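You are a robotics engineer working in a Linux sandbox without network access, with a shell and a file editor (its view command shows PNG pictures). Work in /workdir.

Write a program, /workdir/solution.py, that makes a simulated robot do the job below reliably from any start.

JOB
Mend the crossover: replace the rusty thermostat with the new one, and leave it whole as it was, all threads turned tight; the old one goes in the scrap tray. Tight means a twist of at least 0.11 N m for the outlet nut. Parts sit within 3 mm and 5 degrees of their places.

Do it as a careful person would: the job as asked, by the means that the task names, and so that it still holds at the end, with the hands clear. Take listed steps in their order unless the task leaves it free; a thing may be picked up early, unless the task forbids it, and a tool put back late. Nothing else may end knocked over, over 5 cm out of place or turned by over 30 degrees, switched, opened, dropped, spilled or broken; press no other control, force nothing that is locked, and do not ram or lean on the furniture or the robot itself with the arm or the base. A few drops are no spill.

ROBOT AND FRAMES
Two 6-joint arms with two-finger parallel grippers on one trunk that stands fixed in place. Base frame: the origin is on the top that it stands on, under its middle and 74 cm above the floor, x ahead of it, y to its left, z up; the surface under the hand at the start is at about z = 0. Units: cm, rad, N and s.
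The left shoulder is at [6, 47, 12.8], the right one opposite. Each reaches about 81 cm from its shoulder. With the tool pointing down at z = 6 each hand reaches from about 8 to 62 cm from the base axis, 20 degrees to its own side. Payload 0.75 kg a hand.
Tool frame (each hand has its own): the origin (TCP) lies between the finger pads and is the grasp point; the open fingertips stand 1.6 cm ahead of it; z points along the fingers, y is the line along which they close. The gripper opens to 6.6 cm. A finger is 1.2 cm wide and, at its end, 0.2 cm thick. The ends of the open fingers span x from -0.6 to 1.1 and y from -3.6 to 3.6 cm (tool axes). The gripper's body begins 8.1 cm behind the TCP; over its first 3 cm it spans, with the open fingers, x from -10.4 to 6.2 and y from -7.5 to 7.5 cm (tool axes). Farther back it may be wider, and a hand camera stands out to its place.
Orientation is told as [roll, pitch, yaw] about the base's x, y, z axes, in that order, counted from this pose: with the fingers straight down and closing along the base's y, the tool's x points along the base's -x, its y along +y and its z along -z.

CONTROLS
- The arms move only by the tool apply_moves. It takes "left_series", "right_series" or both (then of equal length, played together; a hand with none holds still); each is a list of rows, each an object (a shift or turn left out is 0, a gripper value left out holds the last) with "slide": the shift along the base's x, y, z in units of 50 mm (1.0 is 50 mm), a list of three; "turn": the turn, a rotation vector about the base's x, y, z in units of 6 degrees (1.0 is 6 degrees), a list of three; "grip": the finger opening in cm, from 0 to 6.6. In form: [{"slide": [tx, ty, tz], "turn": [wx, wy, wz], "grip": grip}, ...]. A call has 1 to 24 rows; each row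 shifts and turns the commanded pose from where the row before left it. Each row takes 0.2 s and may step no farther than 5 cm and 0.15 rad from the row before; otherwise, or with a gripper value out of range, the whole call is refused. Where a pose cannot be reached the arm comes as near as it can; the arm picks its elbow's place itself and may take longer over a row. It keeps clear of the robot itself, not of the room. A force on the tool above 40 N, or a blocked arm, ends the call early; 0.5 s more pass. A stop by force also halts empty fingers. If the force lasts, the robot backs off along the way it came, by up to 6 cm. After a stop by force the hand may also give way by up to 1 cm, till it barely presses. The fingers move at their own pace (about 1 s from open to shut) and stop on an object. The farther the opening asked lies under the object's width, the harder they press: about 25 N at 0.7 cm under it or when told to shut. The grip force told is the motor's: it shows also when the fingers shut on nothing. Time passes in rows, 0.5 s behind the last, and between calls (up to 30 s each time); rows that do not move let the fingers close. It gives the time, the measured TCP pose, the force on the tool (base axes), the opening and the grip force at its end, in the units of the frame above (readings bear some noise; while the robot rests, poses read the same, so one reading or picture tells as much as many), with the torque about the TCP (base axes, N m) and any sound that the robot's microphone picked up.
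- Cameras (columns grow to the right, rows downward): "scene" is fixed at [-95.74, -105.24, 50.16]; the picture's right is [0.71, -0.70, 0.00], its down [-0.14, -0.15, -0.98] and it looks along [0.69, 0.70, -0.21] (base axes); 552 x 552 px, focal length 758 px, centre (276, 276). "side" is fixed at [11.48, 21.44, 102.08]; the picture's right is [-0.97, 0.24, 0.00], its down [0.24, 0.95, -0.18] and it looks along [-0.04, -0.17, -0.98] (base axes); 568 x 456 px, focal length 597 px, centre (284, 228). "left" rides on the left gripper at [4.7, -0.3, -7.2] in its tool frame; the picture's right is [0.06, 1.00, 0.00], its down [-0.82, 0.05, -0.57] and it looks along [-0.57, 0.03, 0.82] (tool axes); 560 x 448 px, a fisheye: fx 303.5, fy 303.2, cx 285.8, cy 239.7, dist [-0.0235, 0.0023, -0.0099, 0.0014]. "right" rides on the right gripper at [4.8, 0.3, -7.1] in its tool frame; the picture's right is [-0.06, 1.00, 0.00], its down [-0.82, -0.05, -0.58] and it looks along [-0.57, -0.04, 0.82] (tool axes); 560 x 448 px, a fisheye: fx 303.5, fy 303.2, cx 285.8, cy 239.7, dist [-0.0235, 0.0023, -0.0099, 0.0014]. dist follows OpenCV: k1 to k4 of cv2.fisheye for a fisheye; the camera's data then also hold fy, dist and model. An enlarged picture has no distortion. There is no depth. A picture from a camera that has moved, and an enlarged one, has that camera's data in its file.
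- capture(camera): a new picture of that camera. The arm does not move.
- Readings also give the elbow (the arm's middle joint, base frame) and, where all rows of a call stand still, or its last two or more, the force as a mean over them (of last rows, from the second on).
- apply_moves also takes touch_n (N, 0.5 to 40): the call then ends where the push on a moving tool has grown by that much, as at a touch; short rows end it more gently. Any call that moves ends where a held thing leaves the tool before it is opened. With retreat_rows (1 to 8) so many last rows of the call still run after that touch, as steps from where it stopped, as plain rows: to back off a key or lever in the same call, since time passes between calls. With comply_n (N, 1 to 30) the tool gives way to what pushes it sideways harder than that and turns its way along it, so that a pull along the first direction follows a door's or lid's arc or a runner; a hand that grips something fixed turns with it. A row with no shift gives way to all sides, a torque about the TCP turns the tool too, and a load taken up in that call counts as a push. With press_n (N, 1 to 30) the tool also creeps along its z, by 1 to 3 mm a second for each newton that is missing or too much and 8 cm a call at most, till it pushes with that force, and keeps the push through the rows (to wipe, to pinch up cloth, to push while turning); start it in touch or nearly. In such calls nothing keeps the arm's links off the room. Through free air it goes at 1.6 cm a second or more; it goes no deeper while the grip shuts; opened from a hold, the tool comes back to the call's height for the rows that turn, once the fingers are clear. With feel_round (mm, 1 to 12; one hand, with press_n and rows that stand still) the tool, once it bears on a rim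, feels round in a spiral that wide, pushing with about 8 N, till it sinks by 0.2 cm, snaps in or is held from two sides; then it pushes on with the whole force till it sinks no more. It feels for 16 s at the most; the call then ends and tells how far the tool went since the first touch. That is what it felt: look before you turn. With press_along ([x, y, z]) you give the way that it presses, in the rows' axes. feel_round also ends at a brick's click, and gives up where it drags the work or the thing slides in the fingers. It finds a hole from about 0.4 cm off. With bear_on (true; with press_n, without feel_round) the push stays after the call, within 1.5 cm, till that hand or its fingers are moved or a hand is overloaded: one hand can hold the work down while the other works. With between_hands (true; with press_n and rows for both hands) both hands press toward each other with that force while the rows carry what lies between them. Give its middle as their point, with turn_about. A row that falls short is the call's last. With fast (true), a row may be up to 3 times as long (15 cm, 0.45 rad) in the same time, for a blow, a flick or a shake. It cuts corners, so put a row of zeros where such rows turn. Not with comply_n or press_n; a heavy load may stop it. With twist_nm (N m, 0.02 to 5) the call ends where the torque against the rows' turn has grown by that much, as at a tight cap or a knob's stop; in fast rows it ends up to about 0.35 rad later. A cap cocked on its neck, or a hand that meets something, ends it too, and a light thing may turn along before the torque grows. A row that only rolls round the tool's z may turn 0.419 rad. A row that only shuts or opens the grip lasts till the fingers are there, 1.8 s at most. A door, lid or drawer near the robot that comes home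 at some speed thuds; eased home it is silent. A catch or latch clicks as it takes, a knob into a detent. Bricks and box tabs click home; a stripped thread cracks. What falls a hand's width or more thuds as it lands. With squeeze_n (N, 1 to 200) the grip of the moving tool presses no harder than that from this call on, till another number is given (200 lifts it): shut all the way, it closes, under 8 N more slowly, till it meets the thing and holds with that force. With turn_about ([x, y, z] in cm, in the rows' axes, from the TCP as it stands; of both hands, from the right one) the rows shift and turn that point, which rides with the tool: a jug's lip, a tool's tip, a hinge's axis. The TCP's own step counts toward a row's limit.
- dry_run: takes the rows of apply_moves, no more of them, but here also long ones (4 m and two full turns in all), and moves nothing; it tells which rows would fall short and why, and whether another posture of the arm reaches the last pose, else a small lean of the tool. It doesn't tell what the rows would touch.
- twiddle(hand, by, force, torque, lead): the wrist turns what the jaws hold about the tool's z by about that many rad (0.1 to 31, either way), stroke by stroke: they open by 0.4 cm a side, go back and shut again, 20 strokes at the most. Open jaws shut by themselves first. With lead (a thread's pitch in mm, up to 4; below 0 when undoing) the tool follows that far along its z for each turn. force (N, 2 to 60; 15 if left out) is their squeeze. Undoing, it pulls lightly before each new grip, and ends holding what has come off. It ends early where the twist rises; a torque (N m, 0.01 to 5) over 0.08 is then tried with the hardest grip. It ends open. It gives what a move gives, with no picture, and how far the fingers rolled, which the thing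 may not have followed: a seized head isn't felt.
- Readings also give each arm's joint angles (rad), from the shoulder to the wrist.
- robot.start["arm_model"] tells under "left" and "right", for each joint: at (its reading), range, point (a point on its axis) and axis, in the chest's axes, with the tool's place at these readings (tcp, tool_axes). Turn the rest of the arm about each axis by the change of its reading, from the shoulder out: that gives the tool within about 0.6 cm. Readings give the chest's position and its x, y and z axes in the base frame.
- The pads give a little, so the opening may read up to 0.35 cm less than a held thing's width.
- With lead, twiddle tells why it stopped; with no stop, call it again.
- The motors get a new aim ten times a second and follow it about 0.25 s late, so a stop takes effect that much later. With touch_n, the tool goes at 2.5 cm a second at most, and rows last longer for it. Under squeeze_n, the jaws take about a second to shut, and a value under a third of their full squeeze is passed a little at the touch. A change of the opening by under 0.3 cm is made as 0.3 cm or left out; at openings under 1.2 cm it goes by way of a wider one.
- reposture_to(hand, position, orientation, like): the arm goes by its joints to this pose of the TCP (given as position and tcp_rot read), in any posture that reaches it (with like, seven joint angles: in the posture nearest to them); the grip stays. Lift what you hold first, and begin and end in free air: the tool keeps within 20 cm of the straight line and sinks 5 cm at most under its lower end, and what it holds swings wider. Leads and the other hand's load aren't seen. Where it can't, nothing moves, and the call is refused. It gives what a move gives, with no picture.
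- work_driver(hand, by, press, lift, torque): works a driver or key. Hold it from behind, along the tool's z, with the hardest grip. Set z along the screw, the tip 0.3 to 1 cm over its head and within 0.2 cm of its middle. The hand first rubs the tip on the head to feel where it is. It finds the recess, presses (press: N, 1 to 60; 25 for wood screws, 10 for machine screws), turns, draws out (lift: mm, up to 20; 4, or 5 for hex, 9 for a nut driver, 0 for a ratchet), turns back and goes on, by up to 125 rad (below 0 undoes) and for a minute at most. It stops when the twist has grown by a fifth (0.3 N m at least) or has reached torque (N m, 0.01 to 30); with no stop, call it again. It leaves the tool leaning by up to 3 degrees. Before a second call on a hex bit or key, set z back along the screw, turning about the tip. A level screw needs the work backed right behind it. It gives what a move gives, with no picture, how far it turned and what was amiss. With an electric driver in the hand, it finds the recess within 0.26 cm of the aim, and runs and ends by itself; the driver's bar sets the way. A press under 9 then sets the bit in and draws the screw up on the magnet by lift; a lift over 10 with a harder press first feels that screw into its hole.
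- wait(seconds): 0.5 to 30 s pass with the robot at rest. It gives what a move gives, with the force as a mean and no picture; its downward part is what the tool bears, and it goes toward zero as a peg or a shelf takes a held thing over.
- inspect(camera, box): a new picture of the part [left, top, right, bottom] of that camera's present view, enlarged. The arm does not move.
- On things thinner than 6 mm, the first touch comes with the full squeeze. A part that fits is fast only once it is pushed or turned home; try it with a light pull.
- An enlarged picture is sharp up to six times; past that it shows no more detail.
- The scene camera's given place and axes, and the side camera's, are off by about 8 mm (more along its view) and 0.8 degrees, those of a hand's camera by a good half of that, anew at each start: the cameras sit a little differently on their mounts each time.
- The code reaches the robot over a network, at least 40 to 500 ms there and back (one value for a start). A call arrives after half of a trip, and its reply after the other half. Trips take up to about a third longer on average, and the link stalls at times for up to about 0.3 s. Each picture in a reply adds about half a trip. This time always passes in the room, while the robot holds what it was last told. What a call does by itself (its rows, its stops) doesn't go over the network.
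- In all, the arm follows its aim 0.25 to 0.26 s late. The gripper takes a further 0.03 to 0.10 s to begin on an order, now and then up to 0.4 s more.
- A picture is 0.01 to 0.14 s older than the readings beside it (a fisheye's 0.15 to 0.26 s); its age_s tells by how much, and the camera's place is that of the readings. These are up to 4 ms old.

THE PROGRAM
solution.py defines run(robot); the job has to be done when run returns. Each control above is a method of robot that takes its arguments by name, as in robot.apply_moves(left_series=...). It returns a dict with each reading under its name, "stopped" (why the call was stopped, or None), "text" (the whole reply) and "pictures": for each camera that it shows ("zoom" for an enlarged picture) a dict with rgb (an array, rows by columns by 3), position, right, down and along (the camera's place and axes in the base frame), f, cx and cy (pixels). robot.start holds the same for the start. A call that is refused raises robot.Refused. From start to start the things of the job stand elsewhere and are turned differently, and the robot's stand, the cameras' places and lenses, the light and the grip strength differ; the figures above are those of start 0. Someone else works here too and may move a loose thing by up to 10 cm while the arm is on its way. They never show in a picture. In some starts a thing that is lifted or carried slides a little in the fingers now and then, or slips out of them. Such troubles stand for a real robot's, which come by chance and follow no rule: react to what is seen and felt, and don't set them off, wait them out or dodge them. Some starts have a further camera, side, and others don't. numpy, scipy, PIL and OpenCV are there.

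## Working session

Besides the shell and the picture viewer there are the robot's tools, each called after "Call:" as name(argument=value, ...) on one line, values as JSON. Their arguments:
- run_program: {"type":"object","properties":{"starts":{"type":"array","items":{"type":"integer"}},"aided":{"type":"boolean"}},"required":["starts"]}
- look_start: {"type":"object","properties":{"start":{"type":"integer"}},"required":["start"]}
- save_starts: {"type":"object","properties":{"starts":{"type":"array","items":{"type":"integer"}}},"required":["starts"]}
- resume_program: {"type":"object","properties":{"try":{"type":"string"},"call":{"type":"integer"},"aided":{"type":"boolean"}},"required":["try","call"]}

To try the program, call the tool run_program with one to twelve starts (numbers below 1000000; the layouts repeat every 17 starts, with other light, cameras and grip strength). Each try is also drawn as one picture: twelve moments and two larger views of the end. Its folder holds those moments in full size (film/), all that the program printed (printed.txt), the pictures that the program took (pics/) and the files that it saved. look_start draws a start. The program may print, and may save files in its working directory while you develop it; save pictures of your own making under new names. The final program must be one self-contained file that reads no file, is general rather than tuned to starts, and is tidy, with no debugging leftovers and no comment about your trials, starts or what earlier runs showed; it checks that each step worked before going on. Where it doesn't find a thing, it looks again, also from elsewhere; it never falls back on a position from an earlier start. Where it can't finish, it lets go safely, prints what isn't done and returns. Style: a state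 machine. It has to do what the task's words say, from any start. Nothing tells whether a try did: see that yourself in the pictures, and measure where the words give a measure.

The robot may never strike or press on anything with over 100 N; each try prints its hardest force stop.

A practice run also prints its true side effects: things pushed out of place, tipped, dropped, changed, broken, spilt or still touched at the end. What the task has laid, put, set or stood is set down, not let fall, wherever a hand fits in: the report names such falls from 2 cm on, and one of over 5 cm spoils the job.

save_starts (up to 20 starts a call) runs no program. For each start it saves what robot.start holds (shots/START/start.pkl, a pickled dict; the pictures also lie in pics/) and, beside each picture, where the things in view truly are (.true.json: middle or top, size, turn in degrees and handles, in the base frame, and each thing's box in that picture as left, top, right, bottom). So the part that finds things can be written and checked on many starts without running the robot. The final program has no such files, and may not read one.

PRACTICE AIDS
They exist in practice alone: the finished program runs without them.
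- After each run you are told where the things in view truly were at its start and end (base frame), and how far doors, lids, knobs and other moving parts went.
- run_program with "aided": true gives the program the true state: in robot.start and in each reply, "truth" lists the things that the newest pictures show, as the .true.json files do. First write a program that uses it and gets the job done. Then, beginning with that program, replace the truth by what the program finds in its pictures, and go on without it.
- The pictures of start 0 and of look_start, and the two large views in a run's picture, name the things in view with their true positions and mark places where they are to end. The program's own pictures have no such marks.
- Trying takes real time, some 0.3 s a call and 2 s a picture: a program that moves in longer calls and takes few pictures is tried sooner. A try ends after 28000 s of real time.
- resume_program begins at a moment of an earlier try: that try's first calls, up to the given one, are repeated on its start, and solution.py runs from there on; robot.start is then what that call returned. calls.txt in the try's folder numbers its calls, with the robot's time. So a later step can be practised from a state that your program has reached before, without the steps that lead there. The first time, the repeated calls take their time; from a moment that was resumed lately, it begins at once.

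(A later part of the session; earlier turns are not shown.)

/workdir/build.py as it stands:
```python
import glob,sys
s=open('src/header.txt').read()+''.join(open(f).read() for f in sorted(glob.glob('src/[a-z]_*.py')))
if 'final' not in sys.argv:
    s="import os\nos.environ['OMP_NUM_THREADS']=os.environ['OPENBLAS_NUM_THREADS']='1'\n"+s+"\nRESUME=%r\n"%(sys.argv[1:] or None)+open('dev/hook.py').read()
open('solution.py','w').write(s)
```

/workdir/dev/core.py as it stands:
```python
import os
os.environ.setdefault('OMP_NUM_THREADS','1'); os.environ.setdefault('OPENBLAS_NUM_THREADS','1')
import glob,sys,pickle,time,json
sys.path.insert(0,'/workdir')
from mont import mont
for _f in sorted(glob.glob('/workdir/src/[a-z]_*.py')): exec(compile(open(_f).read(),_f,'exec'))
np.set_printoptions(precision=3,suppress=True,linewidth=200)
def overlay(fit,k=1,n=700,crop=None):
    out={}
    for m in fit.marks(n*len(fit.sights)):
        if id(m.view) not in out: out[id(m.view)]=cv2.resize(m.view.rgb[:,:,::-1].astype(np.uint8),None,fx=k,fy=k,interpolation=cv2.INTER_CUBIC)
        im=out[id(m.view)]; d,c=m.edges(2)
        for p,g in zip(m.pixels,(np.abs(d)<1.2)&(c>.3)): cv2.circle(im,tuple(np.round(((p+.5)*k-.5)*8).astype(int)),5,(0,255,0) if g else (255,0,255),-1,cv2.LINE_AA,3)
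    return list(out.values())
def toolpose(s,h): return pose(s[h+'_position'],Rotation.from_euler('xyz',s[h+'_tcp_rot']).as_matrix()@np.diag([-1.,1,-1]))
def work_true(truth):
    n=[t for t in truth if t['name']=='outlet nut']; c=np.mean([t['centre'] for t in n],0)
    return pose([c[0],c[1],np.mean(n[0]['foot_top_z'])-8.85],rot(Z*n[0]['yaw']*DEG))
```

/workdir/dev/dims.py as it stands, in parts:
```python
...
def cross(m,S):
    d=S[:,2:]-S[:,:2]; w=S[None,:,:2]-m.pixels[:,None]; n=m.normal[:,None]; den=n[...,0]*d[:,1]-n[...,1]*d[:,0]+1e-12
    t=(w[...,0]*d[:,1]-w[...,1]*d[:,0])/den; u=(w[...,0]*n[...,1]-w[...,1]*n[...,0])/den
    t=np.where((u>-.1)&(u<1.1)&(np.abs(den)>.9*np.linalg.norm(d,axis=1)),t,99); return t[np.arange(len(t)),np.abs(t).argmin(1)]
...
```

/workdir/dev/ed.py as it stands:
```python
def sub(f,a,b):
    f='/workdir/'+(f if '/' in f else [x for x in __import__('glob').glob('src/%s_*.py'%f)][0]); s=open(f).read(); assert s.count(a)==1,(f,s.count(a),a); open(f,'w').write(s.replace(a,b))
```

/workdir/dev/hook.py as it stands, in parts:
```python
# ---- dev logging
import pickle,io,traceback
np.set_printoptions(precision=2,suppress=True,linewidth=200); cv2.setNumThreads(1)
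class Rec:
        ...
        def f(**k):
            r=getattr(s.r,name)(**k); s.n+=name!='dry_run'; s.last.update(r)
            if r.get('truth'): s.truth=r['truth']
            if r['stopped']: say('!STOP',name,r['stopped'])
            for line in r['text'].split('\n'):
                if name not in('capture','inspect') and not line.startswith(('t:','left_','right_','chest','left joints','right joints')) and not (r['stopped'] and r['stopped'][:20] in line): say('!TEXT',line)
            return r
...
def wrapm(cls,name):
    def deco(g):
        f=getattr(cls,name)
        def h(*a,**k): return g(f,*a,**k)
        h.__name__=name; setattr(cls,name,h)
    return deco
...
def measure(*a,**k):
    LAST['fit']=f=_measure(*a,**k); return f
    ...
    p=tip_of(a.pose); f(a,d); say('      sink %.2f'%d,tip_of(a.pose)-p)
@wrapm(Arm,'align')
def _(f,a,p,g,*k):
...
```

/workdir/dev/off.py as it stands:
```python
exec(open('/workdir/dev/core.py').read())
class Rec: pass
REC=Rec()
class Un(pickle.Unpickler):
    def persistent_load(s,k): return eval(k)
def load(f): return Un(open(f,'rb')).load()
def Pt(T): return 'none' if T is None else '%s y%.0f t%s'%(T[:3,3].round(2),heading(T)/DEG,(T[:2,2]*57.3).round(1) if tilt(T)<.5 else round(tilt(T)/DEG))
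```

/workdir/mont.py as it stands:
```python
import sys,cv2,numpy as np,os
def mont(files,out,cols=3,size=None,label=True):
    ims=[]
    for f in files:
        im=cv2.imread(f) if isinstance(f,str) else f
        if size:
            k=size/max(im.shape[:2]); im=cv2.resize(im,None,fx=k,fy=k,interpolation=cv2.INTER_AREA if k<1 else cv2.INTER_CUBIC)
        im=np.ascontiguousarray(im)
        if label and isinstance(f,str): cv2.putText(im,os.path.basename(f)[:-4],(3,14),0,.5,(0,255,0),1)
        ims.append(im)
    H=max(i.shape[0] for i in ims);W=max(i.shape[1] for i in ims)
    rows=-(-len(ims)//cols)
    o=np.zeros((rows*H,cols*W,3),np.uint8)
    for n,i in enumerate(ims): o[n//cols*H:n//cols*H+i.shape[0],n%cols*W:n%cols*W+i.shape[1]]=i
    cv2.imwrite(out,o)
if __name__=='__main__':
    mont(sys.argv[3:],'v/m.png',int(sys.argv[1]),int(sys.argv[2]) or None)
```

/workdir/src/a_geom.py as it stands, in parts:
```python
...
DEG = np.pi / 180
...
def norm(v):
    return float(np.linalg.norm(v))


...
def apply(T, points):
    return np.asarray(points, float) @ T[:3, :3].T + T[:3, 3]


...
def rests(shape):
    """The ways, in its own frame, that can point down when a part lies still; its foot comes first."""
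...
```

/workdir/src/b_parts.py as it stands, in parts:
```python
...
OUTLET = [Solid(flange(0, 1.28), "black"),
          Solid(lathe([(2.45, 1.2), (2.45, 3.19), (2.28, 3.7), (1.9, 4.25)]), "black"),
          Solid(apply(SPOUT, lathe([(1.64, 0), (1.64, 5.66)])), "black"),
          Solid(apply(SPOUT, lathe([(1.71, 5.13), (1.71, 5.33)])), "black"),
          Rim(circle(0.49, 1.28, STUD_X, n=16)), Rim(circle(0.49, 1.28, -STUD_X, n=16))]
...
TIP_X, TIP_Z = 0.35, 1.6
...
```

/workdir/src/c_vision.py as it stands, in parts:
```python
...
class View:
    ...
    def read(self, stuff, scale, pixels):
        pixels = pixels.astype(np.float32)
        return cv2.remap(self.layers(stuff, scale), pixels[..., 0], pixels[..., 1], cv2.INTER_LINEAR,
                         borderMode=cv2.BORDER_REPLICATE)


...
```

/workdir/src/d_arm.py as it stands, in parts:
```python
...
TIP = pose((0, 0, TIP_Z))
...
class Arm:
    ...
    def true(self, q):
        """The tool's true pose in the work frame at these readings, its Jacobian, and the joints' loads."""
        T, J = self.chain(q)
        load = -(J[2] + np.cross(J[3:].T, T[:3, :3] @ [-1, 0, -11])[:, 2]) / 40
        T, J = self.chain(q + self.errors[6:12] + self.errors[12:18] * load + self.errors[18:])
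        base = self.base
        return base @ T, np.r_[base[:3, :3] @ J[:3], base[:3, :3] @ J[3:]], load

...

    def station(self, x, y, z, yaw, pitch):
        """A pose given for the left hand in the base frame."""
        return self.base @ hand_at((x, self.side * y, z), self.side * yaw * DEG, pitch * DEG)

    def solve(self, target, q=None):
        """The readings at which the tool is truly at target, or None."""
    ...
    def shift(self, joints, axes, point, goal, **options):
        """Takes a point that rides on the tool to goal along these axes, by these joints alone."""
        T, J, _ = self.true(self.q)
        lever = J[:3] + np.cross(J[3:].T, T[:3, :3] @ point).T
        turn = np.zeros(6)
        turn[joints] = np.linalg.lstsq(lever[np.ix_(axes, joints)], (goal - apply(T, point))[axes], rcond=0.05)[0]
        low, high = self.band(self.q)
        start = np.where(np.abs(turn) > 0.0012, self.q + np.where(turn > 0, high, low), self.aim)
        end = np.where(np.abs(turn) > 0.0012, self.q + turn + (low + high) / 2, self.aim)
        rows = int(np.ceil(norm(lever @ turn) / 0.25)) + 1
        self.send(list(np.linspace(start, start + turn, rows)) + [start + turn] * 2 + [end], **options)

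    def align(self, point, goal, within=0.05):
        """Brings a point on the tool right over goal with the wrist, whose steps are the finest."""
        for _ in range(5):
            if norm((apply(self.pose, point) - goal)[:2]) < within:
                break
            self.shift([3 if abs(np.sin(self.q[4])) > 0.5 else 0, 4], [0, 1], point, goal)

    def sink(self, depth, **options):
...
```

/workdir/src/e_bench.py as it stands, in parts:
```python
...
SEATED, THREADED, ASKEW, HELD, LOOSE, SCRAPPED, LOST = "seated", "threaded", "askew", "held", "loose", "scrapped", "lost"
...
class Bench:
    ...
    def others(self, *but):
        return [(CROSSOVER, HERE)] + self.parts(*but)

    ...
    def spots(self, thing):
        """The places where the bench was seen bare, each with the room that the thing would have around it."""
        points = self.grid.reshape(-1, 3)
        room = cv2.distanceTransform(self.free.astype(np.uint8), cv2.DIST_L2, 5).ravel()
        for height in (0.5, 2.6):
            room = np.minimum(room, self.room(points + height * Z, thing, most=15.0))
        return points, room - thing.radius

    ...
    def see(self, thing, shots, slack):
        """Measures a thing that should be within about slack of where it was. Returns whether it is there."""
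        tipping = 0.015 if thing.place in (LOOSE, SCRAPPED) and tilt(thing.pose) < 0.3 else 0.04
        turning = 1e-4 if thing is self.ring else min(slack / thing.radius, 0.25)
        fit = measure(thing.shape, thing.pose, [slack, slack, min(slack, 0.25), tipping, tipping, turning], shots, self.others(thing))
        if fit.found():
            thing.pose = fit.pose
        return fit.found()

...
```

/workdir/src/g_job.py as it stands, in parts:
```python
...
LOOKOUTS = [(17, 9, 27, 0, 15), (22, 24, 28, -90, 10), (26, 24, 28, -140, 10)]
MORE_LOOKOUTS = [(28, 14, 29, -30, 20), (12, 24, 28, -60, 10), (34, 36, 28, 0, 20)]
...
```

```bash
cd /workdir && grep -v ' loc ' runs/026_start2/dev.txt | sed -n '/# take outlet nut/,$p' | sed 's/^\[\([0-9]*\) [0-9]*\] */\1 /' | awk '$2=="roll"{printf "R%s/%s/%s/%s ",$3,$5,$7,$9; next} $2=="grip"{printf "G%s ",$4; next} $2=="align"{printf "a%s ",$3; next} {print}' | cut -c1-700
```

```text
468 # take outlet nut 1 cpu 22
473 see outle loose [ 10.39 -10.87  -0.13] y-152 t[-0.5  0.3] m0.90 l1.18  | T (10.4 -10.8 -0.0) y178 t0
475 see outle loose [ 10.41 -10.87  -0.12] y-152 t[-0.5  0.1] m0.88 l1.07  | T (10.4 -10.8 -0.0) y178 t0
a1 G1.2 480 see outle held [ 10.38 -10.72   2.05] y-153 t[-0.4 -0.1] m0.83 l0.94 H[-0.   -0.02  0.43] | T (10.3 -10.7 2.3) y178 t0
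480 # fit outlet nut 1 cpu 23
483 see outle held [ 5.58  0.25 11.01] y-30 t[-0.  -0.1] m0.96 l0.95 H[ 0.03 -0.02  0.34] | T (5.6 0.3 11.0) y-60 t0
485 see outle held [5.71 0.03 9.95] y-31 t[-0.3 -0.1] m0.97 l1.02 H[ 0.04 -0.02  0.35] | T (5.7 0.1 10.0) y-60 t1
a5 491 sink 1.40 [ 0.12 -0.05 -0.83]
492 see outle held [ 5.81 -0.11  9.17] y-31 t[-1.6  0.7] m0.99 l1.06 H[ 0.03 -0.02  0.35] | T (5.8 -0.1 9.2) y-61 t2
494 see outle held [5.7 0.1 9.6] y-30 t[-0.8  0.3] m0.99 l1.01 H[ 0.04 -0.02  0.34] | T (5.6 0.2 9.6) y-60 t1
a5 500 sink 1.05 [-0.07 -0.02 -0.62]
501 see outle held [ 5.59 -0.03  8.97] y-30 t[ 0.  -0.1] m0.96 l1.09 H[ 0.06 -0.03  0.39] | T (5.6 0.1 9.0) y-60 t0
R-180/1.22/0.22/-0.04 503 sink -0.60 [-0.01  0.05  0.07]
505 # screw outlet nut 1 cpu 25
510 see outle threaded [ 5.6  -0.01  8.9 ] y149 t[0.1 0. ] m0.90 l1.16  | T (5.6 0.1 9.0) y119 t0
512 see outle threaded [5.56 0.06 8.89] y150 t[ 1.2 -1. ] m0.87 l1.06  | T (5.6 0.1 9.0) y119 t0
a1 G1.2 R-120/1.20/0.57/0.05 a1 G1.2 R-120/1.20/0.58/0.03 a1 G1.2 R-120/1.20/0.64/0.03 532 sink -0.33 [0.12 0.05 0.53]
533 sink 0.21 [ 0.01  0.   -0.17]
a1 G1.2 R-120/1.20/0.64/0.06 a2 G1.2 R-120/1.20/0.58/0.03 a1 G1.2 R-120/1.20/0.46/0.03 a3 G1.2 R-120/1.20/0.63/0.04 a1 G1.2 R-120/1.20/0.63/0.07 a2 G1.2 R-120/1.20/0.35/0.12 a1 G1.2 R-120/1.20/0.63/0.05 a1 G1.2 R-120/1.20/0.86/0.03 586 sink -0.21 [0.01 0.   0.38]
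587 sink 0.17 [-0.06 -0.06 -0.14]
a3 G1.2 R-120/1.20/0.75/0.01 a1 G1.2 R-120/1.20/0.86/0.05 602 sink -0.12 [0.12 0.03 0.23]
a1 G1.2 R-120/1.20/0.58/0.02 a1 G1.2 R-10/1.20/0.36/0.05 R-10/1.20/0.44/0.02 R-10/1.20/0.36/0.07 R-10/1.20/0.45/0.07 R-10/1.20/0.53/0.06 R-10/1.20/0.34/0.07 R-10/1.20/0.48/0.02 R-10/1.20/0.45/0.08 R-10/1.20/0.43/0.02 R-10/1.20/0.57/0.08 R-10/1.20/0.43/0.08 R-10/1.20/0.63/0.06 626 sink 0.14 [-0.06 -0.06  0.  ]
627 sink 0.29 [-0.13 -0.03 -0.61]
628 sink -0.46 [0.12 0.03 0.31]
a4 G1.48 636 see outle threaded [ 5.6  -0.01  8.3 ] y150 t[-0.8  0.8] m0.87 l1.14  | T (5.6 0.1 8.3) y120 t0
638 sink -0.13 [0.21 0.07 0.36]
639 sink 0.23 [-0.14 -0.03 -0.6 ]
640 sink -0.37 [0.03 0.01 0.3 ]
a2 G1.2 R-10/1.20/0.21/0.07 R-10/1.20/0.53/0.07 R-10/1.20/0.33/0.02 R-10/1.20/0.36/0.03 R-10/1.20/0.62/0.04 R-10/1.20/0.54/0.02 R-10/1.20/0.62/0.05 R-10/1.20/0.42/0.05 R-10/1.20/0.51/0.07 R-10/1.20/0.43/0.04 R-10/1.20/0.23/0.05 R-10/1.20/0.55/0.04 a5 G1.2 R-10/1.20/0.26/0.07 R-10/1.20/0.58/0.02 R-10/1.20/0.38/0.04 R-10/1.20/0.47/0.02 R-10/1.20/0.27/0.07 R-10/1.20/0.59/0.08 R-10/1.22/1.07/0.22 R-10/1.23/1.51/0.35 675 see outle threaded [ 5.59 -0.01  8.22] y-43 t[-0.1 -0.5] m0.92 l1.15  | T (5.6 0.1 8.3) y-73 t0
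675 # take outlet nut 1 cpu 28
678 see outle loose [-7.9  -9.63  0.02] y150 t[-0.2 -0.1] m0.92 l1.18  | T (-8.1 -9.8 -0.0) y120 t0
680 see outle loose [-8.02 -9.7  -0.  ] y150 t[-0.  -0.4] m0.91 l1.06  | T (-8.1 -9.8 -0.0) y120 t0
a1 G1.2 685 see outle held [-8.11 -9.38  2.43] y151 t[0.3 0. ] m0.94 l0.94 H[-0.1   0.02  0.35] | T (-8.2 -9.5 2.3) y121 t0
685 # fit outlet nut 1 cpu 29
687 see outle held [-5.85  0.34 10.59] y-150 t[-0.3  0.7] m0.81 l0.83 H[-0.09  0.02  0.37] | T (-5.9 0.4 10.7) y-180 t0
689 see outle held [-5.75  0.38  9.9 ] y-149 t[-0.3  0.1] m0.93 l0.85 H[-0.08  0.01  0.36] | T (-5.8 0.4 10.0) y-180 t0
a1 691 sink 1.36 [-0.05  0.04 -1.01]
692 see outle held [-5.63 -0.02  8.87] y-149 t[0.2 1.5] m0.91 l0.88 H[-0.09  0.01  0.39] | T (-5.6 -0.1 9.0) y-179 t0
R-120/1.20/0.08/0.02 694 sink -0.60 [-0.01  0.04 -0.  ]
696 # screw outlet nut 1 cpu 30
698 see outle threaded [-5.59 -0.04  8.99] y90 t[-0.1  1. ] m0.88 l1.18  | T (-5.6 -0.1 9.0) y61 t0
700 see outle threaded [-5.6  -0.02  8.96] y90 t[-0.1  0.9] m0.83 l1.09  | T (-5.6 -0.1 9.0) y61 t0
a1 G1.2 R-240/1.20/0.23/0.03 a1 G1.2 R-240/1.20/0.52/-0.01 a1 G1.2 R-240/1.20/0.40/-0.01 a3 G1.2 R-240/1.20/0.34/-0.02 728 sink 0.13 [-0.12 -0.04 -0.28]
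729 sink -0.14 [ 0.14 -0.    0.09]
a3 G1.2 R-240/1.20/0.12/-0.02 a2 G1.2 R-240/1.20/0.40/0.03 a1 G1.2 R-240/1.20/0.40/-0.05 a1 G1.2 R-10/1.20/0.10/0.03 R-10/1.20/0.30/0.05 R-10/1.20/0.05/0.09 R-10/1.22/0.13/0.04 R-10/1.22/0.22/0.04 R-10/1.22/0.14/0.04 R-10/1.22/0.23/0.02 R-10/1.22/0.43/0.08 R-10/1.22/0.34/0.08 R-10/1.20/0.55/0.04 R-10/1.20/0.63/0.05 R-10/1.20/0.49/0.05 R-10/1.20/0.24/0.01 R-10/1.20/0.10/0.03 R-10/1.20/0.13/0.04 R-10/1.20/0.21/0.00 R-10/1.20/0.13/0.05 R-10/1.20/0.10/-0.01 R-10/1.20/0.71/0.12 R-10/1.20/0.06/0.02 R-10/1.20/0.20/0.07 R-10/1.20/0.23/0.09 R-10/1.20/0.14/0.00 R-10/1.20/0.12/0.02 780 sink 0.13 [ 0.01 -0.02 -0.46]
781 sink -0.33 [-0.06 -0.02  0.22]
a5 G1.2 R-10/1.20/0.21/0.02 R-10/1.20/0.30/0.06 R-10/1.20/0.10/0.04 R-10/1.20/0.54/0.09 R-10/1.20/0.11/0.01 R-10/1.20/0.20/0.02 R-10/1.20/0.11/0.00 R-10/1.20/0.43/-0.01 R-10/1.20/0.34/0.03 R-10/1.20/0.32/0.03 R-10/1.20/0.52/0.09 R-10/1.20/0.49/0.10 R-10/1.22/1.04/0.25 R-10/1.23/1.70/0.37 804 see outle threaded [-5.6   0.01  8.23] y-160 t[-0.3 -0.3] m0.92 l1.19  | T (-5.6 -0.1 8.3) y170 t0
804 # check  1 cpu 32
807 see outle seated [ 5.61 -0.02  8.26] y-43 t[-0.7 -0.5] m0.92 l1.27  | T (5.6 0.1 8.3) y-73 t0
809 see outle seated [ 5.63 -0.03  8.28] y-43 t[-0.2  0.2] m0.92 l1.16  | T (5.6 0.1 8.3) y-73 t0
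a1 G1.2 R-10/1.25/1.95/0.38 816 see outle seated [ 5.64 -0.01  8.29] y-44 t[-0.1 -0.5] m0.90 l1.11  | T (5.6 0.1 8.3) y-74 t0
819 see outle seated [-5.61  0.02  8.24] y-159 t[ 1.1 -1.1] m0.89 l1.31  | T (-5.6 -0.1 8.3) y170 t0
821 see outle seated [-5.61 -0.    8.2 ] y-160 t[ 1.  -0.6] m0.93 l1.28  | T (-5.6 -0.1 8.3) y170 t0
823 sink 0.13 [ 0.13 -0.05 -0.37]
824 sink -0.24 [-0.02  0.01  0.03]
825 sink -0.36 [-0.07 -0.03  0.17]
a5 G1.2 R-10/1.25/1.61/0.36 835 see outle seated [-5.61 -0.01  8.25] y-164 t[ 1.7 -0.7] m0.97 l1.25  | T (-5.6 -0.1 8.3) y168 t0
841 see water seated [0.01 0.04 6.95] y-0 t[ 0.  -0.2] m0.90 l0.88  | T (-0.1 0.7 7.0) y0 t0
844 see rusty scrapped [-29.31  -3.43   0.47] y0 t[0.5 0.1] m0.77 l0.92  | T (-29.2 -3.5 0.4) y1 t0
846 # END cpu 36
```

```bash
cd /workdir && python3 - <<'E'
exec(open('dev/ed.py').read())
sub('d','''        """Brings a point on the tool right over goal with the wrist, whose steps are the finest."""
        for _ in range(5):
            if norm((apply(self.pose, point) - goal)[:2]) < within:
                break
            self.shift([3 if abs(np.sin(self.q[4])) > 0.5 else 0, 4], [0, 1], point, goal)
''','''        """Brings a point on the tool to where it would sink right onto goal. The wrist does it, whose steps are the finest."""
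        way = self.levers(point)[:, 1]
        goal = goal + way * (apply(self.pose, point) - goal)[2] / way[2]
        for _ in range(5):
            if norm((apply(self.pose, point) - goal)[:2]) < within:
                break
            self.shift([3 if abs(np.sin(self.q[4])) > 0.5 else 0, 4], [0, 1], point, goal)
''')
sub('d','''        T, J, _ = self.true(self.q)
        lever = J[:3] + np.cross(J[3:].T, T[:3, :3] @ point).T
        turn = np.zeros(6)
        turn[joints] = np.linalg.lstsq(lever[np.ix_(axes, joints)], (goal - apply(T, point))[axes], rcond=0.05)[0]
''','''        lever, turn = self.levers(point), np.zeros(6)
        turn[joints] = np.linalg.lstsq(lever[np.ix_(axes, joints)], (goal - apply(self.pose, point))[axes], rcond=0.05)[0]
''')
sub('d','''        T, J, _ = self.true(self.q)
        lever = J[:3] + np.cross(J[3:].T, T[:3, 2] * TIP_Z).T
        middle = self.aim.copy()
''','''        lever, middle = self.levers(TIP[:3, 3]), self.aim.copy()
''')
sub('d','''    def station(self''','''    def levers(self, point):
        """How a point that rides on the tool moves with each joint."""
        T, J, _ = self.true(self.q)
        return J[:3] + np.cross(J[3:].T, T[:3, :3] @ point).T

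    def station(self''')
sub('e','''        fit = measure(thing.shape, thing.pose, [slack, slack, min(slack, 0.25), tipping, tipping, turning], shots, self.others(thing))
''','''        rising = 0.002 if thing.place == SEATED and thing is self.old else min(slack, 0.25)
        fit = measure(thing.shape, thing.pose, [slack, slack, rising, tipping, tipping, turning], shots, self.others(thing))
''')
sub('dev/hook.py','''@wrapm(Arm,'align')''','''@wrapm(Arm,'shift')
def _(f,a,j,ax,p,g):
    q=a.q; t=np.linalg.lstsq(a.levers(p)[np.ix_(ax,j)],(g-apply(a.pose,p))[ax],rcond=0.05)[0]; f(a,j,ax,p,g)
    print(json.dumps(dict(n=REC.n,arm=a.name,j=j,t=(t/DEG).round(3).tolist(),got=((a.q-q)/DEG).round(3).tolist(),q=q.round(3).tolist(),shut=a.shut)),file=open('shift.txt','a'))
@wrapm(Arm,'align')''')
sub('dev/hook.py','import pickle,io,traceback','import pickle,io,traceback,json')
E
python3 - <<'E'
exec(open('/workdir/dev/off.py').read())
job,W=load('/workdir/runs/025_start7/s/0331_job.pkl')
for a in job.arms:
    for l in LOOKOUTS+MORE_LOOKOUTS: print(l,a.solve(a.station(*l)))
E
python3 build.py; df -h /workdir | tail -1; du -sh runs/026_start2
```

```text
(17, 9, 27, 0, 15) [1.147 0.221 1.116 0.279 1.943 1.218]
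(22, 24, 28, -90, 10) [ 1.02  -0.135  1.511 -0.071  1.958 -0.578]
(26, 24, 28, -140, 10) [ 0.966 -0.152  1.529 -0.154  1.823 -1.516]
(28, 14, 29, -30, 20) None
(12, 24, 28, -60, 10) [ 1.267 -0.258  1.633  0.067  1.979  0.231]
(34, 36, 28, 0, 20) [0.289 0.06  1.318 0.142 2.138 0.33 ]
(17, 9, 27, 0, 15) [1.146 0.221 1.121 0.275 1.889 1.213]
(22, 24, 28, -90, 10) [ 1.019 -0.133  1.516 -0.074  1.903 -0.583]
(26, 24, 28, -140, 10) [ 0.965 -0.15   1.535 -0.157  1.768 -1.52 ]
(28, 14, 29, -30, 20) None
(12, 24, 28, -60, 10) [ 1.266 -0.255  1.639  0.064  1.925  0.226]
(34, 36, 28, 0, 20) [0.288 0.061 1.323 0.139 2.084 0.326]
/dev/vda        252G  2.9G   79G   4% /
106M	runs/026_start2
```

```bash
cd /workdir && sed -i 's/(28, 14, 29, -30, 20)/(26, 17, 26, -30, 10)/' src/g_job.py && python3 build.py
```

```text
(no output)
```

Call:
run_program(starts=[102,103,105,106,107,108,109,111,116,118], aided=true)

```text
start 102: the simulator could not run this start; take another

start 103: the simulator could not run this start; take another

start 105: the simulator could not run this start; take another

start 106: the program ran to its end; ended at 448 s after 197 calls; force stops 0; side effects: ts outlet is still touched; picture: runs/027_start106/film.png
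truly, at the start (base frame, cm): new thermostat middle [17.9, -17.6, 1.5], turned -25.0 degrees; water outlet middle [16.5, 0.4, 10.4], turned -76.0 degrees; outlet nut middle [14.7, 5.7, 8.0], turned -76.0 degrees; outlet nut middle [17.3, -5.2, 8.0], turned -76.0 degrees; scrap top [5.8, 27.6, -0.5], turned -76.0 degrees; thermostat leaflet middle [43.0, 17.8, 12.4], turned -69.0 degrees; thermostat holder middle [17.9, -27.0, 0.7], turned -76.0 degrees; scrap tray middle [5.8, 27.6, 0.8], turned -76.0 degrees
truly, at the end (base frame, cm): new thermostat middle [17.9, -17.6, 1.5], turned -25.0 degrees; outlet seal middle [16.0, 0.3, 6.5], turned -76.0 degrees; water outlet middle [16.5, 0.4, 13.5], turned -76.0 degrees; outlet nut middle [27.0, 10.2, -0.3], turned 163.0 degrees; outlet nut middle [30.8, -9.6, -0.3], turned 103.0 degrees; rusty thermostat middle [16.0, 0.3, 5.7], turned -76.0 degrees; scrap top [5.8, 27.6, -0.5], turned -76.0 degrees; thermostat holder middle [17.9, -27.0, 0.7], turned -76.0 degrees; thermostat leaflet middle [43.0, 17.8, 12.4], turned -69.0 degrees; scrap tray middle [5.8, 27.6, 0.8], turned -76.0 degrees
park: there is no room to set the water outlet down
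park: there is no room to set the water outlet down
park: there is no room to set the water outlet down
park: there is no room to set the water outlet down
park: there is no room to set the water outlet down
park: there is no room to set the water outlet down
park: there is no room to set the water outlet down
finish: there is no room to set the water outlet down
finish: there is no room to set the water outlet down
finish: there is no room to set the water outlet down
Not done: the rusty thermostat is not in the scrap tray; the new thermostat is not in its place; the water outlet is not in its place; an outlet nut is not tight; an outlet nut is not tight.

start 107: the program ran to its end; ended at 1603 s after 832 calls; force stops 0; side effects: none; picture: runs/027_start107/film.png
truly, at the start (base frame, cm): new thermostat middle [13.9, -21.6, 2.4], turned -154.0 degrees; water outlet middle [20.7, -4.7, 11.3], turned -97.0 degrees; outlet nut middle [20.8, 0.9, 8.8], turned -97.0 degrees; outlet nut middle [19.4, -10.2, 8.8], turned -97.0 degrees; scrap top [20.2, 24.6, 0.4], turned -97.0 degrees; thermostat leaflet middle [40.3, -17.1, 13.2], turned -107.0 degrees; scrap tray middle [20.2, 24.6, 1.7], turned -97.0 degrees; thermostat holder middle [12.3, -30.9, 1.6], turned -97.0 degrees
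truly, at the end (base frame, cm): new thermostat middle [20.1, -4.7, 6.6], turned -100.0 degrees; water outlet middle [20.7, -4.7, 11.3], turned -97.0 degrees; outlet nut middle [20.8, 0.9, 8.8], turned -43.0 degrees; outlet nut middle [19.4, -10.2, 8.8], turned 135.0 degrees; rusty thermostat middle [20.3, 24.7, 2.8], turned -95.0 degrees; scrap top [20.2, 24.5, 0.4], turned -97.0 degrees; scrap tray middle [20.2, 24.5, 1.7], turned -97.0 degrees; thermostat holder middle [12.3, -30.9, 1.6], turned -97.0 degrees; thermostat leaflet middle [40.3, -17.1, 13.2], turned -107.0 degrees
Done: the new thermostat is in, both nuts are tight, the old one is in the scrap tray.

start 108: the simulator could not run this start; take another

start 109: the program ran to its end; ended at 1183 s after 426 calls; force stops 0; side effects: none; picture: runs/027_start109/film.png
truly, at the start (base frame, cm): new thermostat middle [27.7, -18.8, 1.9], turned 71.0 degrees; water outlet middle [17.9, -5.3, 11.0], turned -95.0 degrees; outlet nut middle [17.8, 0.3, 8.5], turned -95.0 degrees; outlet nut middle [16.9, -10.8, 8.5], turned -95.0 degrees; scrap top [16.3, 24.0, 0.1], turned -95.0 degrees; thermostat leaflet middle [45.0, -9.4, 12.9], turned -104.0 degrees; thermostat holder middle [10.7, -31.8, 1.3], turned -95.0 degrees; scrap tray middle [16.3, 24.0, 1.4], turned -95.0 degrees
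truly, at the end (base frame, cm): new thermostat middle [33.1, -3.2, 1.9], turned 13.0 degrees; outlet seal middle [29.1, -10.4, 0.2], turned -143.0 degrees; water outlet middle [-0.1, -19.0, 4.0], turned -95.0 degrees; outlet nut middle [7.8, 10.5, 0.2], turned -50.0 degrees; outlet nut middle [5.8, -12.3, 0.2], turned -126.0 degrees; rusty thermostat middle [16.4, 23.9, 2.5], turned -93.0 degrees; scrap top [16.3, 23.9, 0.1], turned -95.0 degrees; thermostat holder middle [10.7, -31.8, 1.3], turned -95.0 degrees; scrap tray middle [16.3, 23.9, 1.4], turned -95.0 degrees; thermostat leaflet middle [45.0, -9.4, 12.9], turned -104.0 degrees
park: the new thermostat is not where it was
take: the new thermostat is not where it was
take: the new thermostat is not where it was
take: the new thermostat is not where it was
Not done: the new thermostat is not in its place; the seal ring is not in its place; the water outlet is not in its place; an outlet nut is not tight; an outlet nut is not tight.

start 111: the program ran to its end; ended at 1817 s after 768 calls; force stops 0; side effects: none; picture: runs/027_start111/film.png
truly, at the start (base frame, cm): new thermostat middle [20.8, 36.2, 2.0], turned -159.0 degrees; water outlet middle [8.7, 3.1, 11.0], turned 98.0 degrees; outlet nut middle [10.1, -2.3, 8.5], turned 98.0 degrees; outlet nut middle [8.5, 8.7, 8.5], turned 98.0 degrees; scrap top [16.7, -25.1, 0.0], turned 98.0 degrees; scrap tray middle [16.7, -25.1, 1.3], turned 98.0 degrees; thermostat holder middle [10.1, 30.6, 1.2], turned 98.0 degrees
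truly, at the end (base frame, cm): new thermostat middle [9.3, 3.2, 6.2], turned -83.0 degrees; water outlet middle [8.7, 3.1, 11.0], turned 98.0 degrees; outlet nut middle [21.9, -9.0, 0.2], turned -82.0 degrees; outlet nut middle [19.3, 12.8, 0.2], turned 138.0 degrees; rusty thermostat middle [16.7, -25.0, 2.4], turned 98.0 degrees; scrap top [16.7, -25.0, 0.0], turned 98.0 degrees; scrap tray middle [16.7, -25.0, 1.3], turned 98.0 degrees; thermostat holder middle [10.1, 30.6, 1.2], turned 98.0 degrees
take: the rusty thermostat is not where it was
fit: the outlet nut has slid in the fingers
fit: the outlet nut does not go into its place
fit: the outlet nut does not go into its place
fit: the outlet nut does not go into its place
fit: the outlet nut does not go into its place
Not done: an outlet nut is not tight; an outlet nut is not tight.

start 116: the simulator could not run this start; take another

start 118: the simulator could not run this start; take another
```

```bash
cd /workdir; ls -d runs/027*; for s in 102 103 105 108 116 118; do ls runs/027_start$s 2>/dev/null | tr '\n' ' '; tail -n 2 runs/027_start$s/dev.txt 2>/dev/null | cut -c1-150; done; free -m; dmesg 2>/dev/null | tail -5
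```

```text
runs/027_start102
runs/027_start103
runs/027_start105
runs/027_start106
runs/027_start107
runs/027_start108
runs/027_start109
runs/027_start111
runs/027_start116
runs/027_start118
dev.txt pics printed.txt s solution.py [23 49]       loc r 1 tip [21.88  5.44 28.92] d [-0.01  0.02  0.05] [-0.   0.   0.1]
[24 53]    find leafl True [ 3.44 27.63  0.35] y-9 t[ 0.6 -1.4] 45s | T (3.4 27.4 -0.0) y-10 t0
dev.txt pics printed.txt s solution.py [24 50] # unscrew outlet nut 1 cpu 10
[27 62]       loc l 1 tip [-5.49 -0.13 13.11] d [ 0.06 -0.07 -0.14] [0.  0.3 0.2]
dev.txt pics printed.txt s solution.py [21 52]       loc r 1 tip [19.16  6.92 28.29] d [-0.23  0.99  0.11] [0.7 0.5 0.4]
[23 56]       loc r 1 tip [20.05 10.58 29.17] d [0.07 0.11 0.16] [ 0.3 -0.1 -0.1]
dev.txt pics printed.txt s solution.py [24 54]    find new t True [20.08 -5.11 -0.17] y123 t[-0.1 -0.1] 2s | T (19.9 -5.0 -0.0) y120 t0
[24 54] # unscrew outlet nut 1 cpu 11
dev.txt pics printed.txt s solution.py [24 50]    find scrap True [-29.08  -3.45  -0.08] y0 t[ 0.5 -0.3] 1s | T (-28.9 -3.6 0.0) y0 t0
[24 50]    find holde True [27.11 -4.55 -0.13] y-0 t[-0.1  0.7] 1s | T (27.1 -4.3 0.0) y0 t0
dev.txt pics printed.txt s solution.py [24 52]    find new t False [27.38 -8.74 -0.22] y34 t[ 0.3 -0.5] 3s | T (27.1 -9.3 -2.1) y174 t60
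[24 52] # search new thermostat 1 cpu 13
               total        used        free      shared  buff/cache   available
Mem:            3984         338        3403          13         465        3646
Swap:              0           0           0
```

```bash
cd /workdir && cat > dev/lg.sh <<'E'
#!/bin/bash
# lg.sh RUN FROM TO
grep -v ' loc ' /workdir/runs/$1/dev.txt | sed 's/^\[\([0-9]*\) [0-9]*\] */\1 /; s/  */ /g' | awk -v a=$2 -v b=$3 '$1>=a && $1<=b' | awk '$2=="roll"{printf "R%s/%s/%s ",$3,$5,$7; next} $2=="grip"{printf "G%s ",$4; next} $2=="align"{printf "a%s ",$3; next} {print}' | cut -c1-${4:-220}
E
chmod +x dev/lg.sh; for s in 109 111; do grep '# ' runs/027_start$s/dev.txt | awk '{printf "%s %s %s%s; ",$1,$4,substr($5,1,3),substr($6,1,3)}'; echo; done
python3 - <<'E'
exec(open('/workdir/dev/off.py').read())
import resource
f=sorted(glob.glob('/workdir/runs/027_start106/s/*job.pkl'))[-1]
job,W=load(f); b=job.bench; t=b.outlet
print(resource.getrusage(0).ru_maxrss/1e3, Pt(t.held),t.arm.name,t.arm.width,rests(OUTLET))
p,r=b.spots(t); print((r>1.3).sum(), b.free.sum())
im=np.dstack([b.free*120,(r>1.3).reshape(b.free.shape)*255,b.free*0]).astype(np.uint8); cv2.imwrite('v/a.png',cv2.resize(im.transpose(1,0,2)[::-1],None,fx=4,fy=4,interpolation=0))
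print([(x.name,Pt(x.pose)) for x in b.things])
E
```

```text
[4 survey 1cpu; [24 search newthe; [31 unscrew outnut; [153 park outnut; [162 unscrew outnut; [223 park outnut; [234 take watout; [246 park watout; [255 take searin; [268 park searin; [277 take rusthe; [290 scrap rusthe; [302 take newthe; [313 park newthe; [323 take newthe; [334 park newthe; [343 take newthe; [359 park newthe; [369 take newthe; [377 park newthe; [386 search newthe; [394 take newthe; [396 search newthe; [404 take newthe; [406 search newthe; [414 take newthe; [416 search newthe; [426 END cpu256; 
[4 survey 1cpu; [24 unscrew outnut; [110 park outnut; [119 unscrew outnut; [177 park outnut; [186 take watout; [203 park watout; [212 take searin; [225 park searin; [236 take rusthe; [243 search rusthe; [252 take rusthe; [265 scrap rusthe; [276 take newthe; [292 fit newthe; [309 take searin; [320 fit searin; [336 take watout; [352 fit watout; [368 take outnut; [387 park outnut; [397 take outnut; [413 park outnut; [422 take outnut; [436 park outnut; [446 take outnut; [457 fit outnut; [459 park outnut; [469 take outnut; [484 park outnut; [494 take outnut; [503 fit outnut; [560 fit outnut; [618 fit outnut; [674 fit outnut; [730 park outnut; [740 take outnut; [768 END cpu106; 
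83.708 [0.36 0.02 3.42] y-90 t180 left 4.9 [array([-0., -0., -1.]), array([ 0.43 , -0.671,  0.604]), array([-0.43 , -0.671,  0.604]), array([ 0.407,  0.903, -0.134]), array([-0.407,  0.903, -0.134]), array([0.   , 0.58 , 0.814])]
552 2461
[('outlet nut', '[13.08 12.11 -0.2 ] y-150 t[0.1 0.9]'), ('outlet nut', '[-7.17 13.07 -0.37] y-91 t[0.2 0. ]'), ('water outlet', '[-0.09 -0.07 10.06] y-0 t[0.5 0. ]'), ('seal ring', '[0.   0.   6.85] y0 t[0. 0.]'), ('rusty thermostat', '[0.  0.  4.2] y0 t[0. 0.]'), ('new thermostat', '[17.81 -2.32  0.01] y51 t[0.1 0.3]'), ('scrap tray', '[-29.48  -3.59  -0.51] y-180 t[-1.1  0.3]'), ('holder', '[27.01 -4.55 -0.09] y-0 t[-0.2  0.3]'), ('leaflet', '[-11.25  30.79  -0.36] y7 t[-0.4 -0.3]'), ('mast', '[ -3.64 -15.69   0.91] y77 t[0.1 0.1]')]
```

View /workdir/v/a.png

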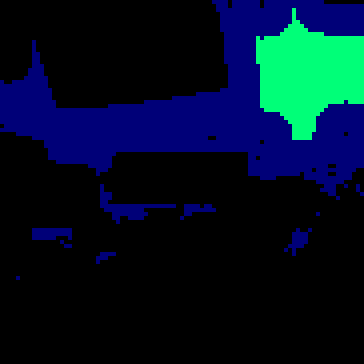

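```bash
cd /workdir && dev/lg.sh 027_start111 368 530 190 | grep -v 'loose' | head -50
```

```text
368 see water askew [-0.02 0.04 6.98] y-0 t[-0.1 0. ] m0.82 l1.04 | T (-0.0 0.6 7.0) y0 t0
368 # take outlet nut 1 cpu 76
377 sink 0.30 [ 0.11 -0.05 -0.44]
378 sink -0.14 [0.01 0.04 0. ]
379 sink -0.29 [-0.15 0.01 0.33]
a5 G1.22 387 see outle held [ 8.02 -11.14 2.22] y31 t[1.7 1.9] m0.87 l1.13 H[-0.36 0.02 0.75] | T (8.1 -11.0 2.8) y1 t0
387 # park outlet nut 2 cpu 77
389 see outle held [ 7.9 -10.95 4.95] y31 t[-2.1 -1.6] m0.83 l1.08 H[-0.2 0.01 0.57] | T (8.0 -10.9 5.1) y1 t3
392 sink 0.45 [ 0.03 -0.05 -0.25]
393 sink 0.45 [ 0.01 0. -0. ]
397 # take outlet nut 2 cpu 78
403 sink 0.19 [ 0.12 0.01 -0.33]
404 sink -0.15 [ 0.01 -0.03 0. ]
405 sink -0.30 [-0.12 0.01 0.33]
a5 G1.22 413 see outle held [ 7.91 -11.35 2.26] y30 t[2.1 1.4] m0.84 l1.14 H[-0.39 0. 0.68] | T (8.0 -11.2 2.7) y1 t0
413 # park outlet nut 3 cpu 79
415 see outle held [ 7.88 -11.1 5.09] y76 t[-0.9 -2.3] m0.93 l1.17 H[-0.23 0. 0.5 ] | T (7.9 -11.0 5.2) y46 t3
418 sink 0.45 [ 0.04 -0.01 -0.11]
422 # take outlet nut 3 cpu 80
428 sink 0.20 [ 0.01 0. -0.26]
a5 G1.22 436 see outle held [ 8.12 -11.15 2.62] y76 t[-0.8 0.7] m0.83 l0.98 H[-0.3 0.02 0.29] | T (8.1 -11.1 2.7) y45 t0
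436 # park outlet nut 4 cpu 81
439 see outle held [ 7.55 -11.04 4.8 ] y166 t[-0.2 0.5] m0.94 l0.88 H[-0.3 0.02 0.26] | T (7.7 -10.9 4.8) y136 t1
442 sink 0.45 [-0. -0.03 -0.03]
446 # take outlet nut 4 cpu 82
452 sink 0.22 [ 0.22 0.05 -0.33]
453 sink -0.12 [ 0.01 -0.03 0. ]
454 sink -0.27 [-0.21 0.1 0.26]
a0 G1.22 457 see outle held [ 7.8 -11.15 2.74] y165 t[-1. 0.3] m0.95 l0.90 H[0.02 0.01 0.52] | T (7.9 -11.1 2.8) y135 t0
457 # fit outlet nut 1 cpu 83
459 see outle held [ 5.65 -0.28 10.59] y-150 t[-3.3 1.9] m0.92 l1.10 H[-0.18 0.03 0.75] | T (5.5 -0.2 10.9) y-180 t0
459 !TROUBLE Trouble('the outlet nut has slid in the fingers') ['fit']
459 # park outlet nut 5 cpu 84
461 see outle held [ 7.71 -11.06 4.93] y-150 t[ 2.4 -1.6] m0.97 l1.20 H[-0.02 0.01 0.58] | T (7.7 -11.0 5.1) y-180 t4
464 sink 0.45 [ 0.02 0. -0.3 ]
465 sink 0.45 [0. 0. 0.]
469 # take outlet nut 5 cpu 85
476 sink 0.35 [ 0.1 0.02 -0.41]
a5 G1.22 484 see outle held [ 7.97 -11.27 2.58] y-148 t[-1. 0.5] m0.94 l1.08 H[-0.31 0. 0.3 ] | T (8.0 -11.3 2.9) y-179 t0
484 # park outlet nut 6 cpu 86
486 see outle held [ 7.65 -11.12 4.96] y-103 t[0.2 0.4] m0.94 l1.10 H[-0.3 -0. 0.27] | T (7.7 -11.1 5.1) y-133 t1
489 sink 0.45 [ 0.08 -0. -0.34]
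490 sink 0.45 [-0.03 -0.01 -0.04]
494 # take outlet nut 6 cpu 87
500 sink 0.30 [ 0.12 0.03 -0.3 ]
a0 G1.22 503 see outle held [ 7.34 -11.2 2.51] y-103 t[2.4 1.7] m0.85 l1.06 H[-0.18 0.03 0.58] | T (7.5 -11.1 2.8) y-133 t0
503 # fit outlet nut 2 cpu 88
506 see outle held [ 5.39 -0. 10.83] y30 t[-1.4 0.3] m0.97 l1.03 H[-0.2 0.04 0.58] | T (5.4 0.1 11.2) y0 t4
508 see outle held [ 5.34 0.03 10.32] y30 t[-0.2 0.2] m0.98 l1.03 H[-0.2 0.04 0.58] | T (5.3 0.1 10.6) y0 t5
a5 514 sink 1.73 [ 0.02 0.12 -1.52]
```

```bash
cd /workdir && dev/lg.sh 027_start109 302 400 190 | head -50
```

```text
302 see rusty scrapped [-29.08 -3.37 0.36] y0 t[0.3 0.6] m0.83 l0.97 | T (-29.0 -3.5 0.4) y2 t0
302 # take new thermostat 1 cpu 109
306 see new t loose [12.69 9.43 0.96] y163 t59 m0.67 l0.80 | T (12.6 11.5 -2.1) y166 t60
308 see new t loose [12.67 9.4 0.98] y164 t59 m0.70 l0.80 | T (12.6 11.5 -2.1) y166 t60
a1 G5.3 313 see new t held [12.61 9.48 3.42] y166 t59 m0.72 l0.54 H[-1.92 0.01 0.57] | T (12.5 11.6 0.3) y166 t60
313 # park new thermostat 1 cpu 110
316 see new t held [-3.9 13.09 5.53] y164 t60 m0.75 l0.64 H[-1.92 0.01 0.57] | T (-4.3 15.0 2.2) y163 t60
319 sink 0.45 [ 0.05 -0.02 -0.05]
323 see new t loose [-3.69 13.16 0.91] y165 t59 m0.81 l0.80 | T (-3.9 15.1 -2.1) y166 t60
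323 # take new thermostat 2 cpu 112
325 see new t loose [-3.71 13.09 0.96] y166 t60 m0.75 l0.82 | T (-3.9 15.1 -2.1) y166 t60
327 see new t loose [-3.72 13.19 0.93] y165 t59 m0.74 l0.73 | T (-3.9 15.1 -2.1) y166 t60
329 sink -0.22 [-0.06 0.03 0.11]
a2 G5.24 334 see new t held [-3.7 13.2 3.62] y165 t59 m0.70 l0.56 H[-1.84 -0.01 0.37] | T (-3.8 15.2 0.4) y166 t60
334 # park new thermostat 2 cpu 114
336 see new t held [-4.08 13.02 5.25] y163 t60 m0.79 l0.65 H[-1.84 -0. 0.35] | T (-4.5 15.0 1.9) y163 t60
339 sink 0.45 [-0.06 0.04 0.04]
343 see new t loose [-3.6 12.98 1.03] y156 t59 m0.54 l0.75 | T (-3.6 14.9 -1.8) y166 t59
343 # take new thermostat 3 cpu 115
345 see new t loose [-3.62 12.94 1.03] y162 t59 m0.70 l0.81 | T (-3.6 14.9 -1.8) y166 t59
347 see new t loose [-3.62 12.95 0.96] y165 t59 m0.77 l0.83 | T (-3.6 14.9 -1.8) y166 t59
349 sink 0.17 [ 0.05 -0.08 -0.36]
350 sink -0.19 [-0.07 -0.02 0.06]
351 sink -0.27 [-0.04 -0.02 0.01]
a5 G5.24 359 see new t held [-3.47 13.31 3.59] y166 t59 m0.71 l0.59 H[-1.68 -0.07 0.46] | T (-3.2 15.1 0.8) y166 t60
359 # park new thermostat 3 cpu 117
362 see new t held [-3.96 13.01 5.2 ] y164 t60 m0.75 l0.61 H[-1.69 -0.07 0.44] | T (-4.4 14.9 1.8) y164 t60
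365 sink 0.45 [ 0.02 -0.01 0.01]
369 see new t loose [-4.32 13.44 1.15] y163 t59 m0.70 l0.68 | T (-4.6 15.3 -2.3) y163 t59
369 # take new thermostat 4 cpu 119
371 see new t loose [-4.28 13.42 1.04] y164 t59 m0.73 l0.83 | T (-4.6 15.3 -2.3) y163 t59
373 see new t loose [-4.31 13.49 1.06] y163 t59 m0.72 l0.76 | T (-4.6 15.3 -2.3) y163 t59
a0 G5.27 377 see new t held [-4.26 13.67 3.47] y163 t59 m0.73 l0.62 H[-2. -0. 0.54] | T (-4.6 15.5 0.1) y163 t60
377 # park new thermostat 4 cpu 121
379 see new t held [-3.88 13.12 5.32] y117 t59 m0.73 l0.61 H[-2. -0.01 0.55] | T (-2.6 14.7 2.1) y118 t60
382 sink 0.45 [-0.05 0.07 0.04]
386 ! UNSEEN new t loose [-4.22 13.8 0.94] y125 t60 m0.53 l0.65 | T (-3.4 15.5 -2.1) y108 t60
386 !TROUBLE Trouble('the new thermostat is not where it was') ['park', 'set_down', 'let_go', 'confirm']
386 # search new thermostat 1 cpu 122
394 find new t True [-4.27 13.74 0.91] y-107 t60 30s | T (-3.4 15.5 -2.1) y108 t60
394 # take new thermostat 5 cpu 154
396 ! UNSEEN new t loose [-4.21 13.8 1.01] y-107 t59 m0.53 l0.60 | T (-3.4 15.5 -2.1) y108 t60
396 !TROUBLE Trouble('the new thermostat is not where it was') ['take', 'close_in', 'confirm']
396 # search new thermostat 1 cpu 155
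```

```bash
cd /workdir && python3 mont.py 4 330 runs/027_start111/o/0{387,389,457,459}_out.jpg runs/026_start2/o/0{480,485}_out.jpg runs/027_start111/o/0508_out.jpg runs/027_start109/o/0386_new.jpg; python3 - <<'E'
import json,glob,numpy as np
L=[json.loads(l) for l in open('/workdir/runs/027_start111/shift.txt')]
for d in L:
    if 376<d['n']<385 or 505<d['n']<516: print(d['n'],d['arm'][0],d['j'],d['t'],[round(x,2) for x in d['got']])
print(d['q'])
E
```

```text
377 l [1] [0.463] [-0.12, 0.69, 0.0, 0.0, -0.17, 0.4]
378 l [1] [-0.225] [0.0, 0.0, 0.0, 0.12, 0.06, 0.0]
379 l [1] [-0.459] [0.12, -0.52, 0.0, -0.12, -0.06, 0.23]
380 l [3, 4] [0.273, 0.412] [-0.12, 0.0, 0.0, 0.29, 1.26, -0.4]
381 l [3, 4] [0.233, -0.847] [0.12, 0.0, 0.0, 0.0, -0.06, 0.0]
382 l [3, 4] [-0.013, -0.791] [0.0, 0.0, 0.0, 0.0, -0.34, 0.0]
383 l [3, 4] [-0.013, -0.447] [0.0, 0.0, 0.0, 0.0, 0.0, 0.0]
384 l [3, 4] [-0.013, -0.447] [0.0, 0.0, 0.0, 0.0, 0.0, 0.0]
509 l [3, 4] [-0.049, 0.308] [0.0, 0.0, 0.0, 0.0, 1.72, -0.12]
510 l [3, 4] [-0.048, -1.409] [-0.12, 0.0, 0.0, 0.12, -0.23, -0.29]
511 l [3, 4] [0.014, -1.177] [0.0, 0.0, 0.0, -0.12, 0.23, 0.0]
512 l [3, 4] [0.126, -1.404] [0.0, 0.0, 0.0, 0.23, 0.0, 0.29]
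513 l [3, 4] [-0.102, -1.405] [0.0, 0.0, 0.0, -0.34, 0.0, 0.12]
514 l [1] [2.603] [0.0, 2.29, 0.0, 0.34, -0.29, -0.29]
[1.161, 0.267, 1.965, 0.105, 0.967, 1.068]
```

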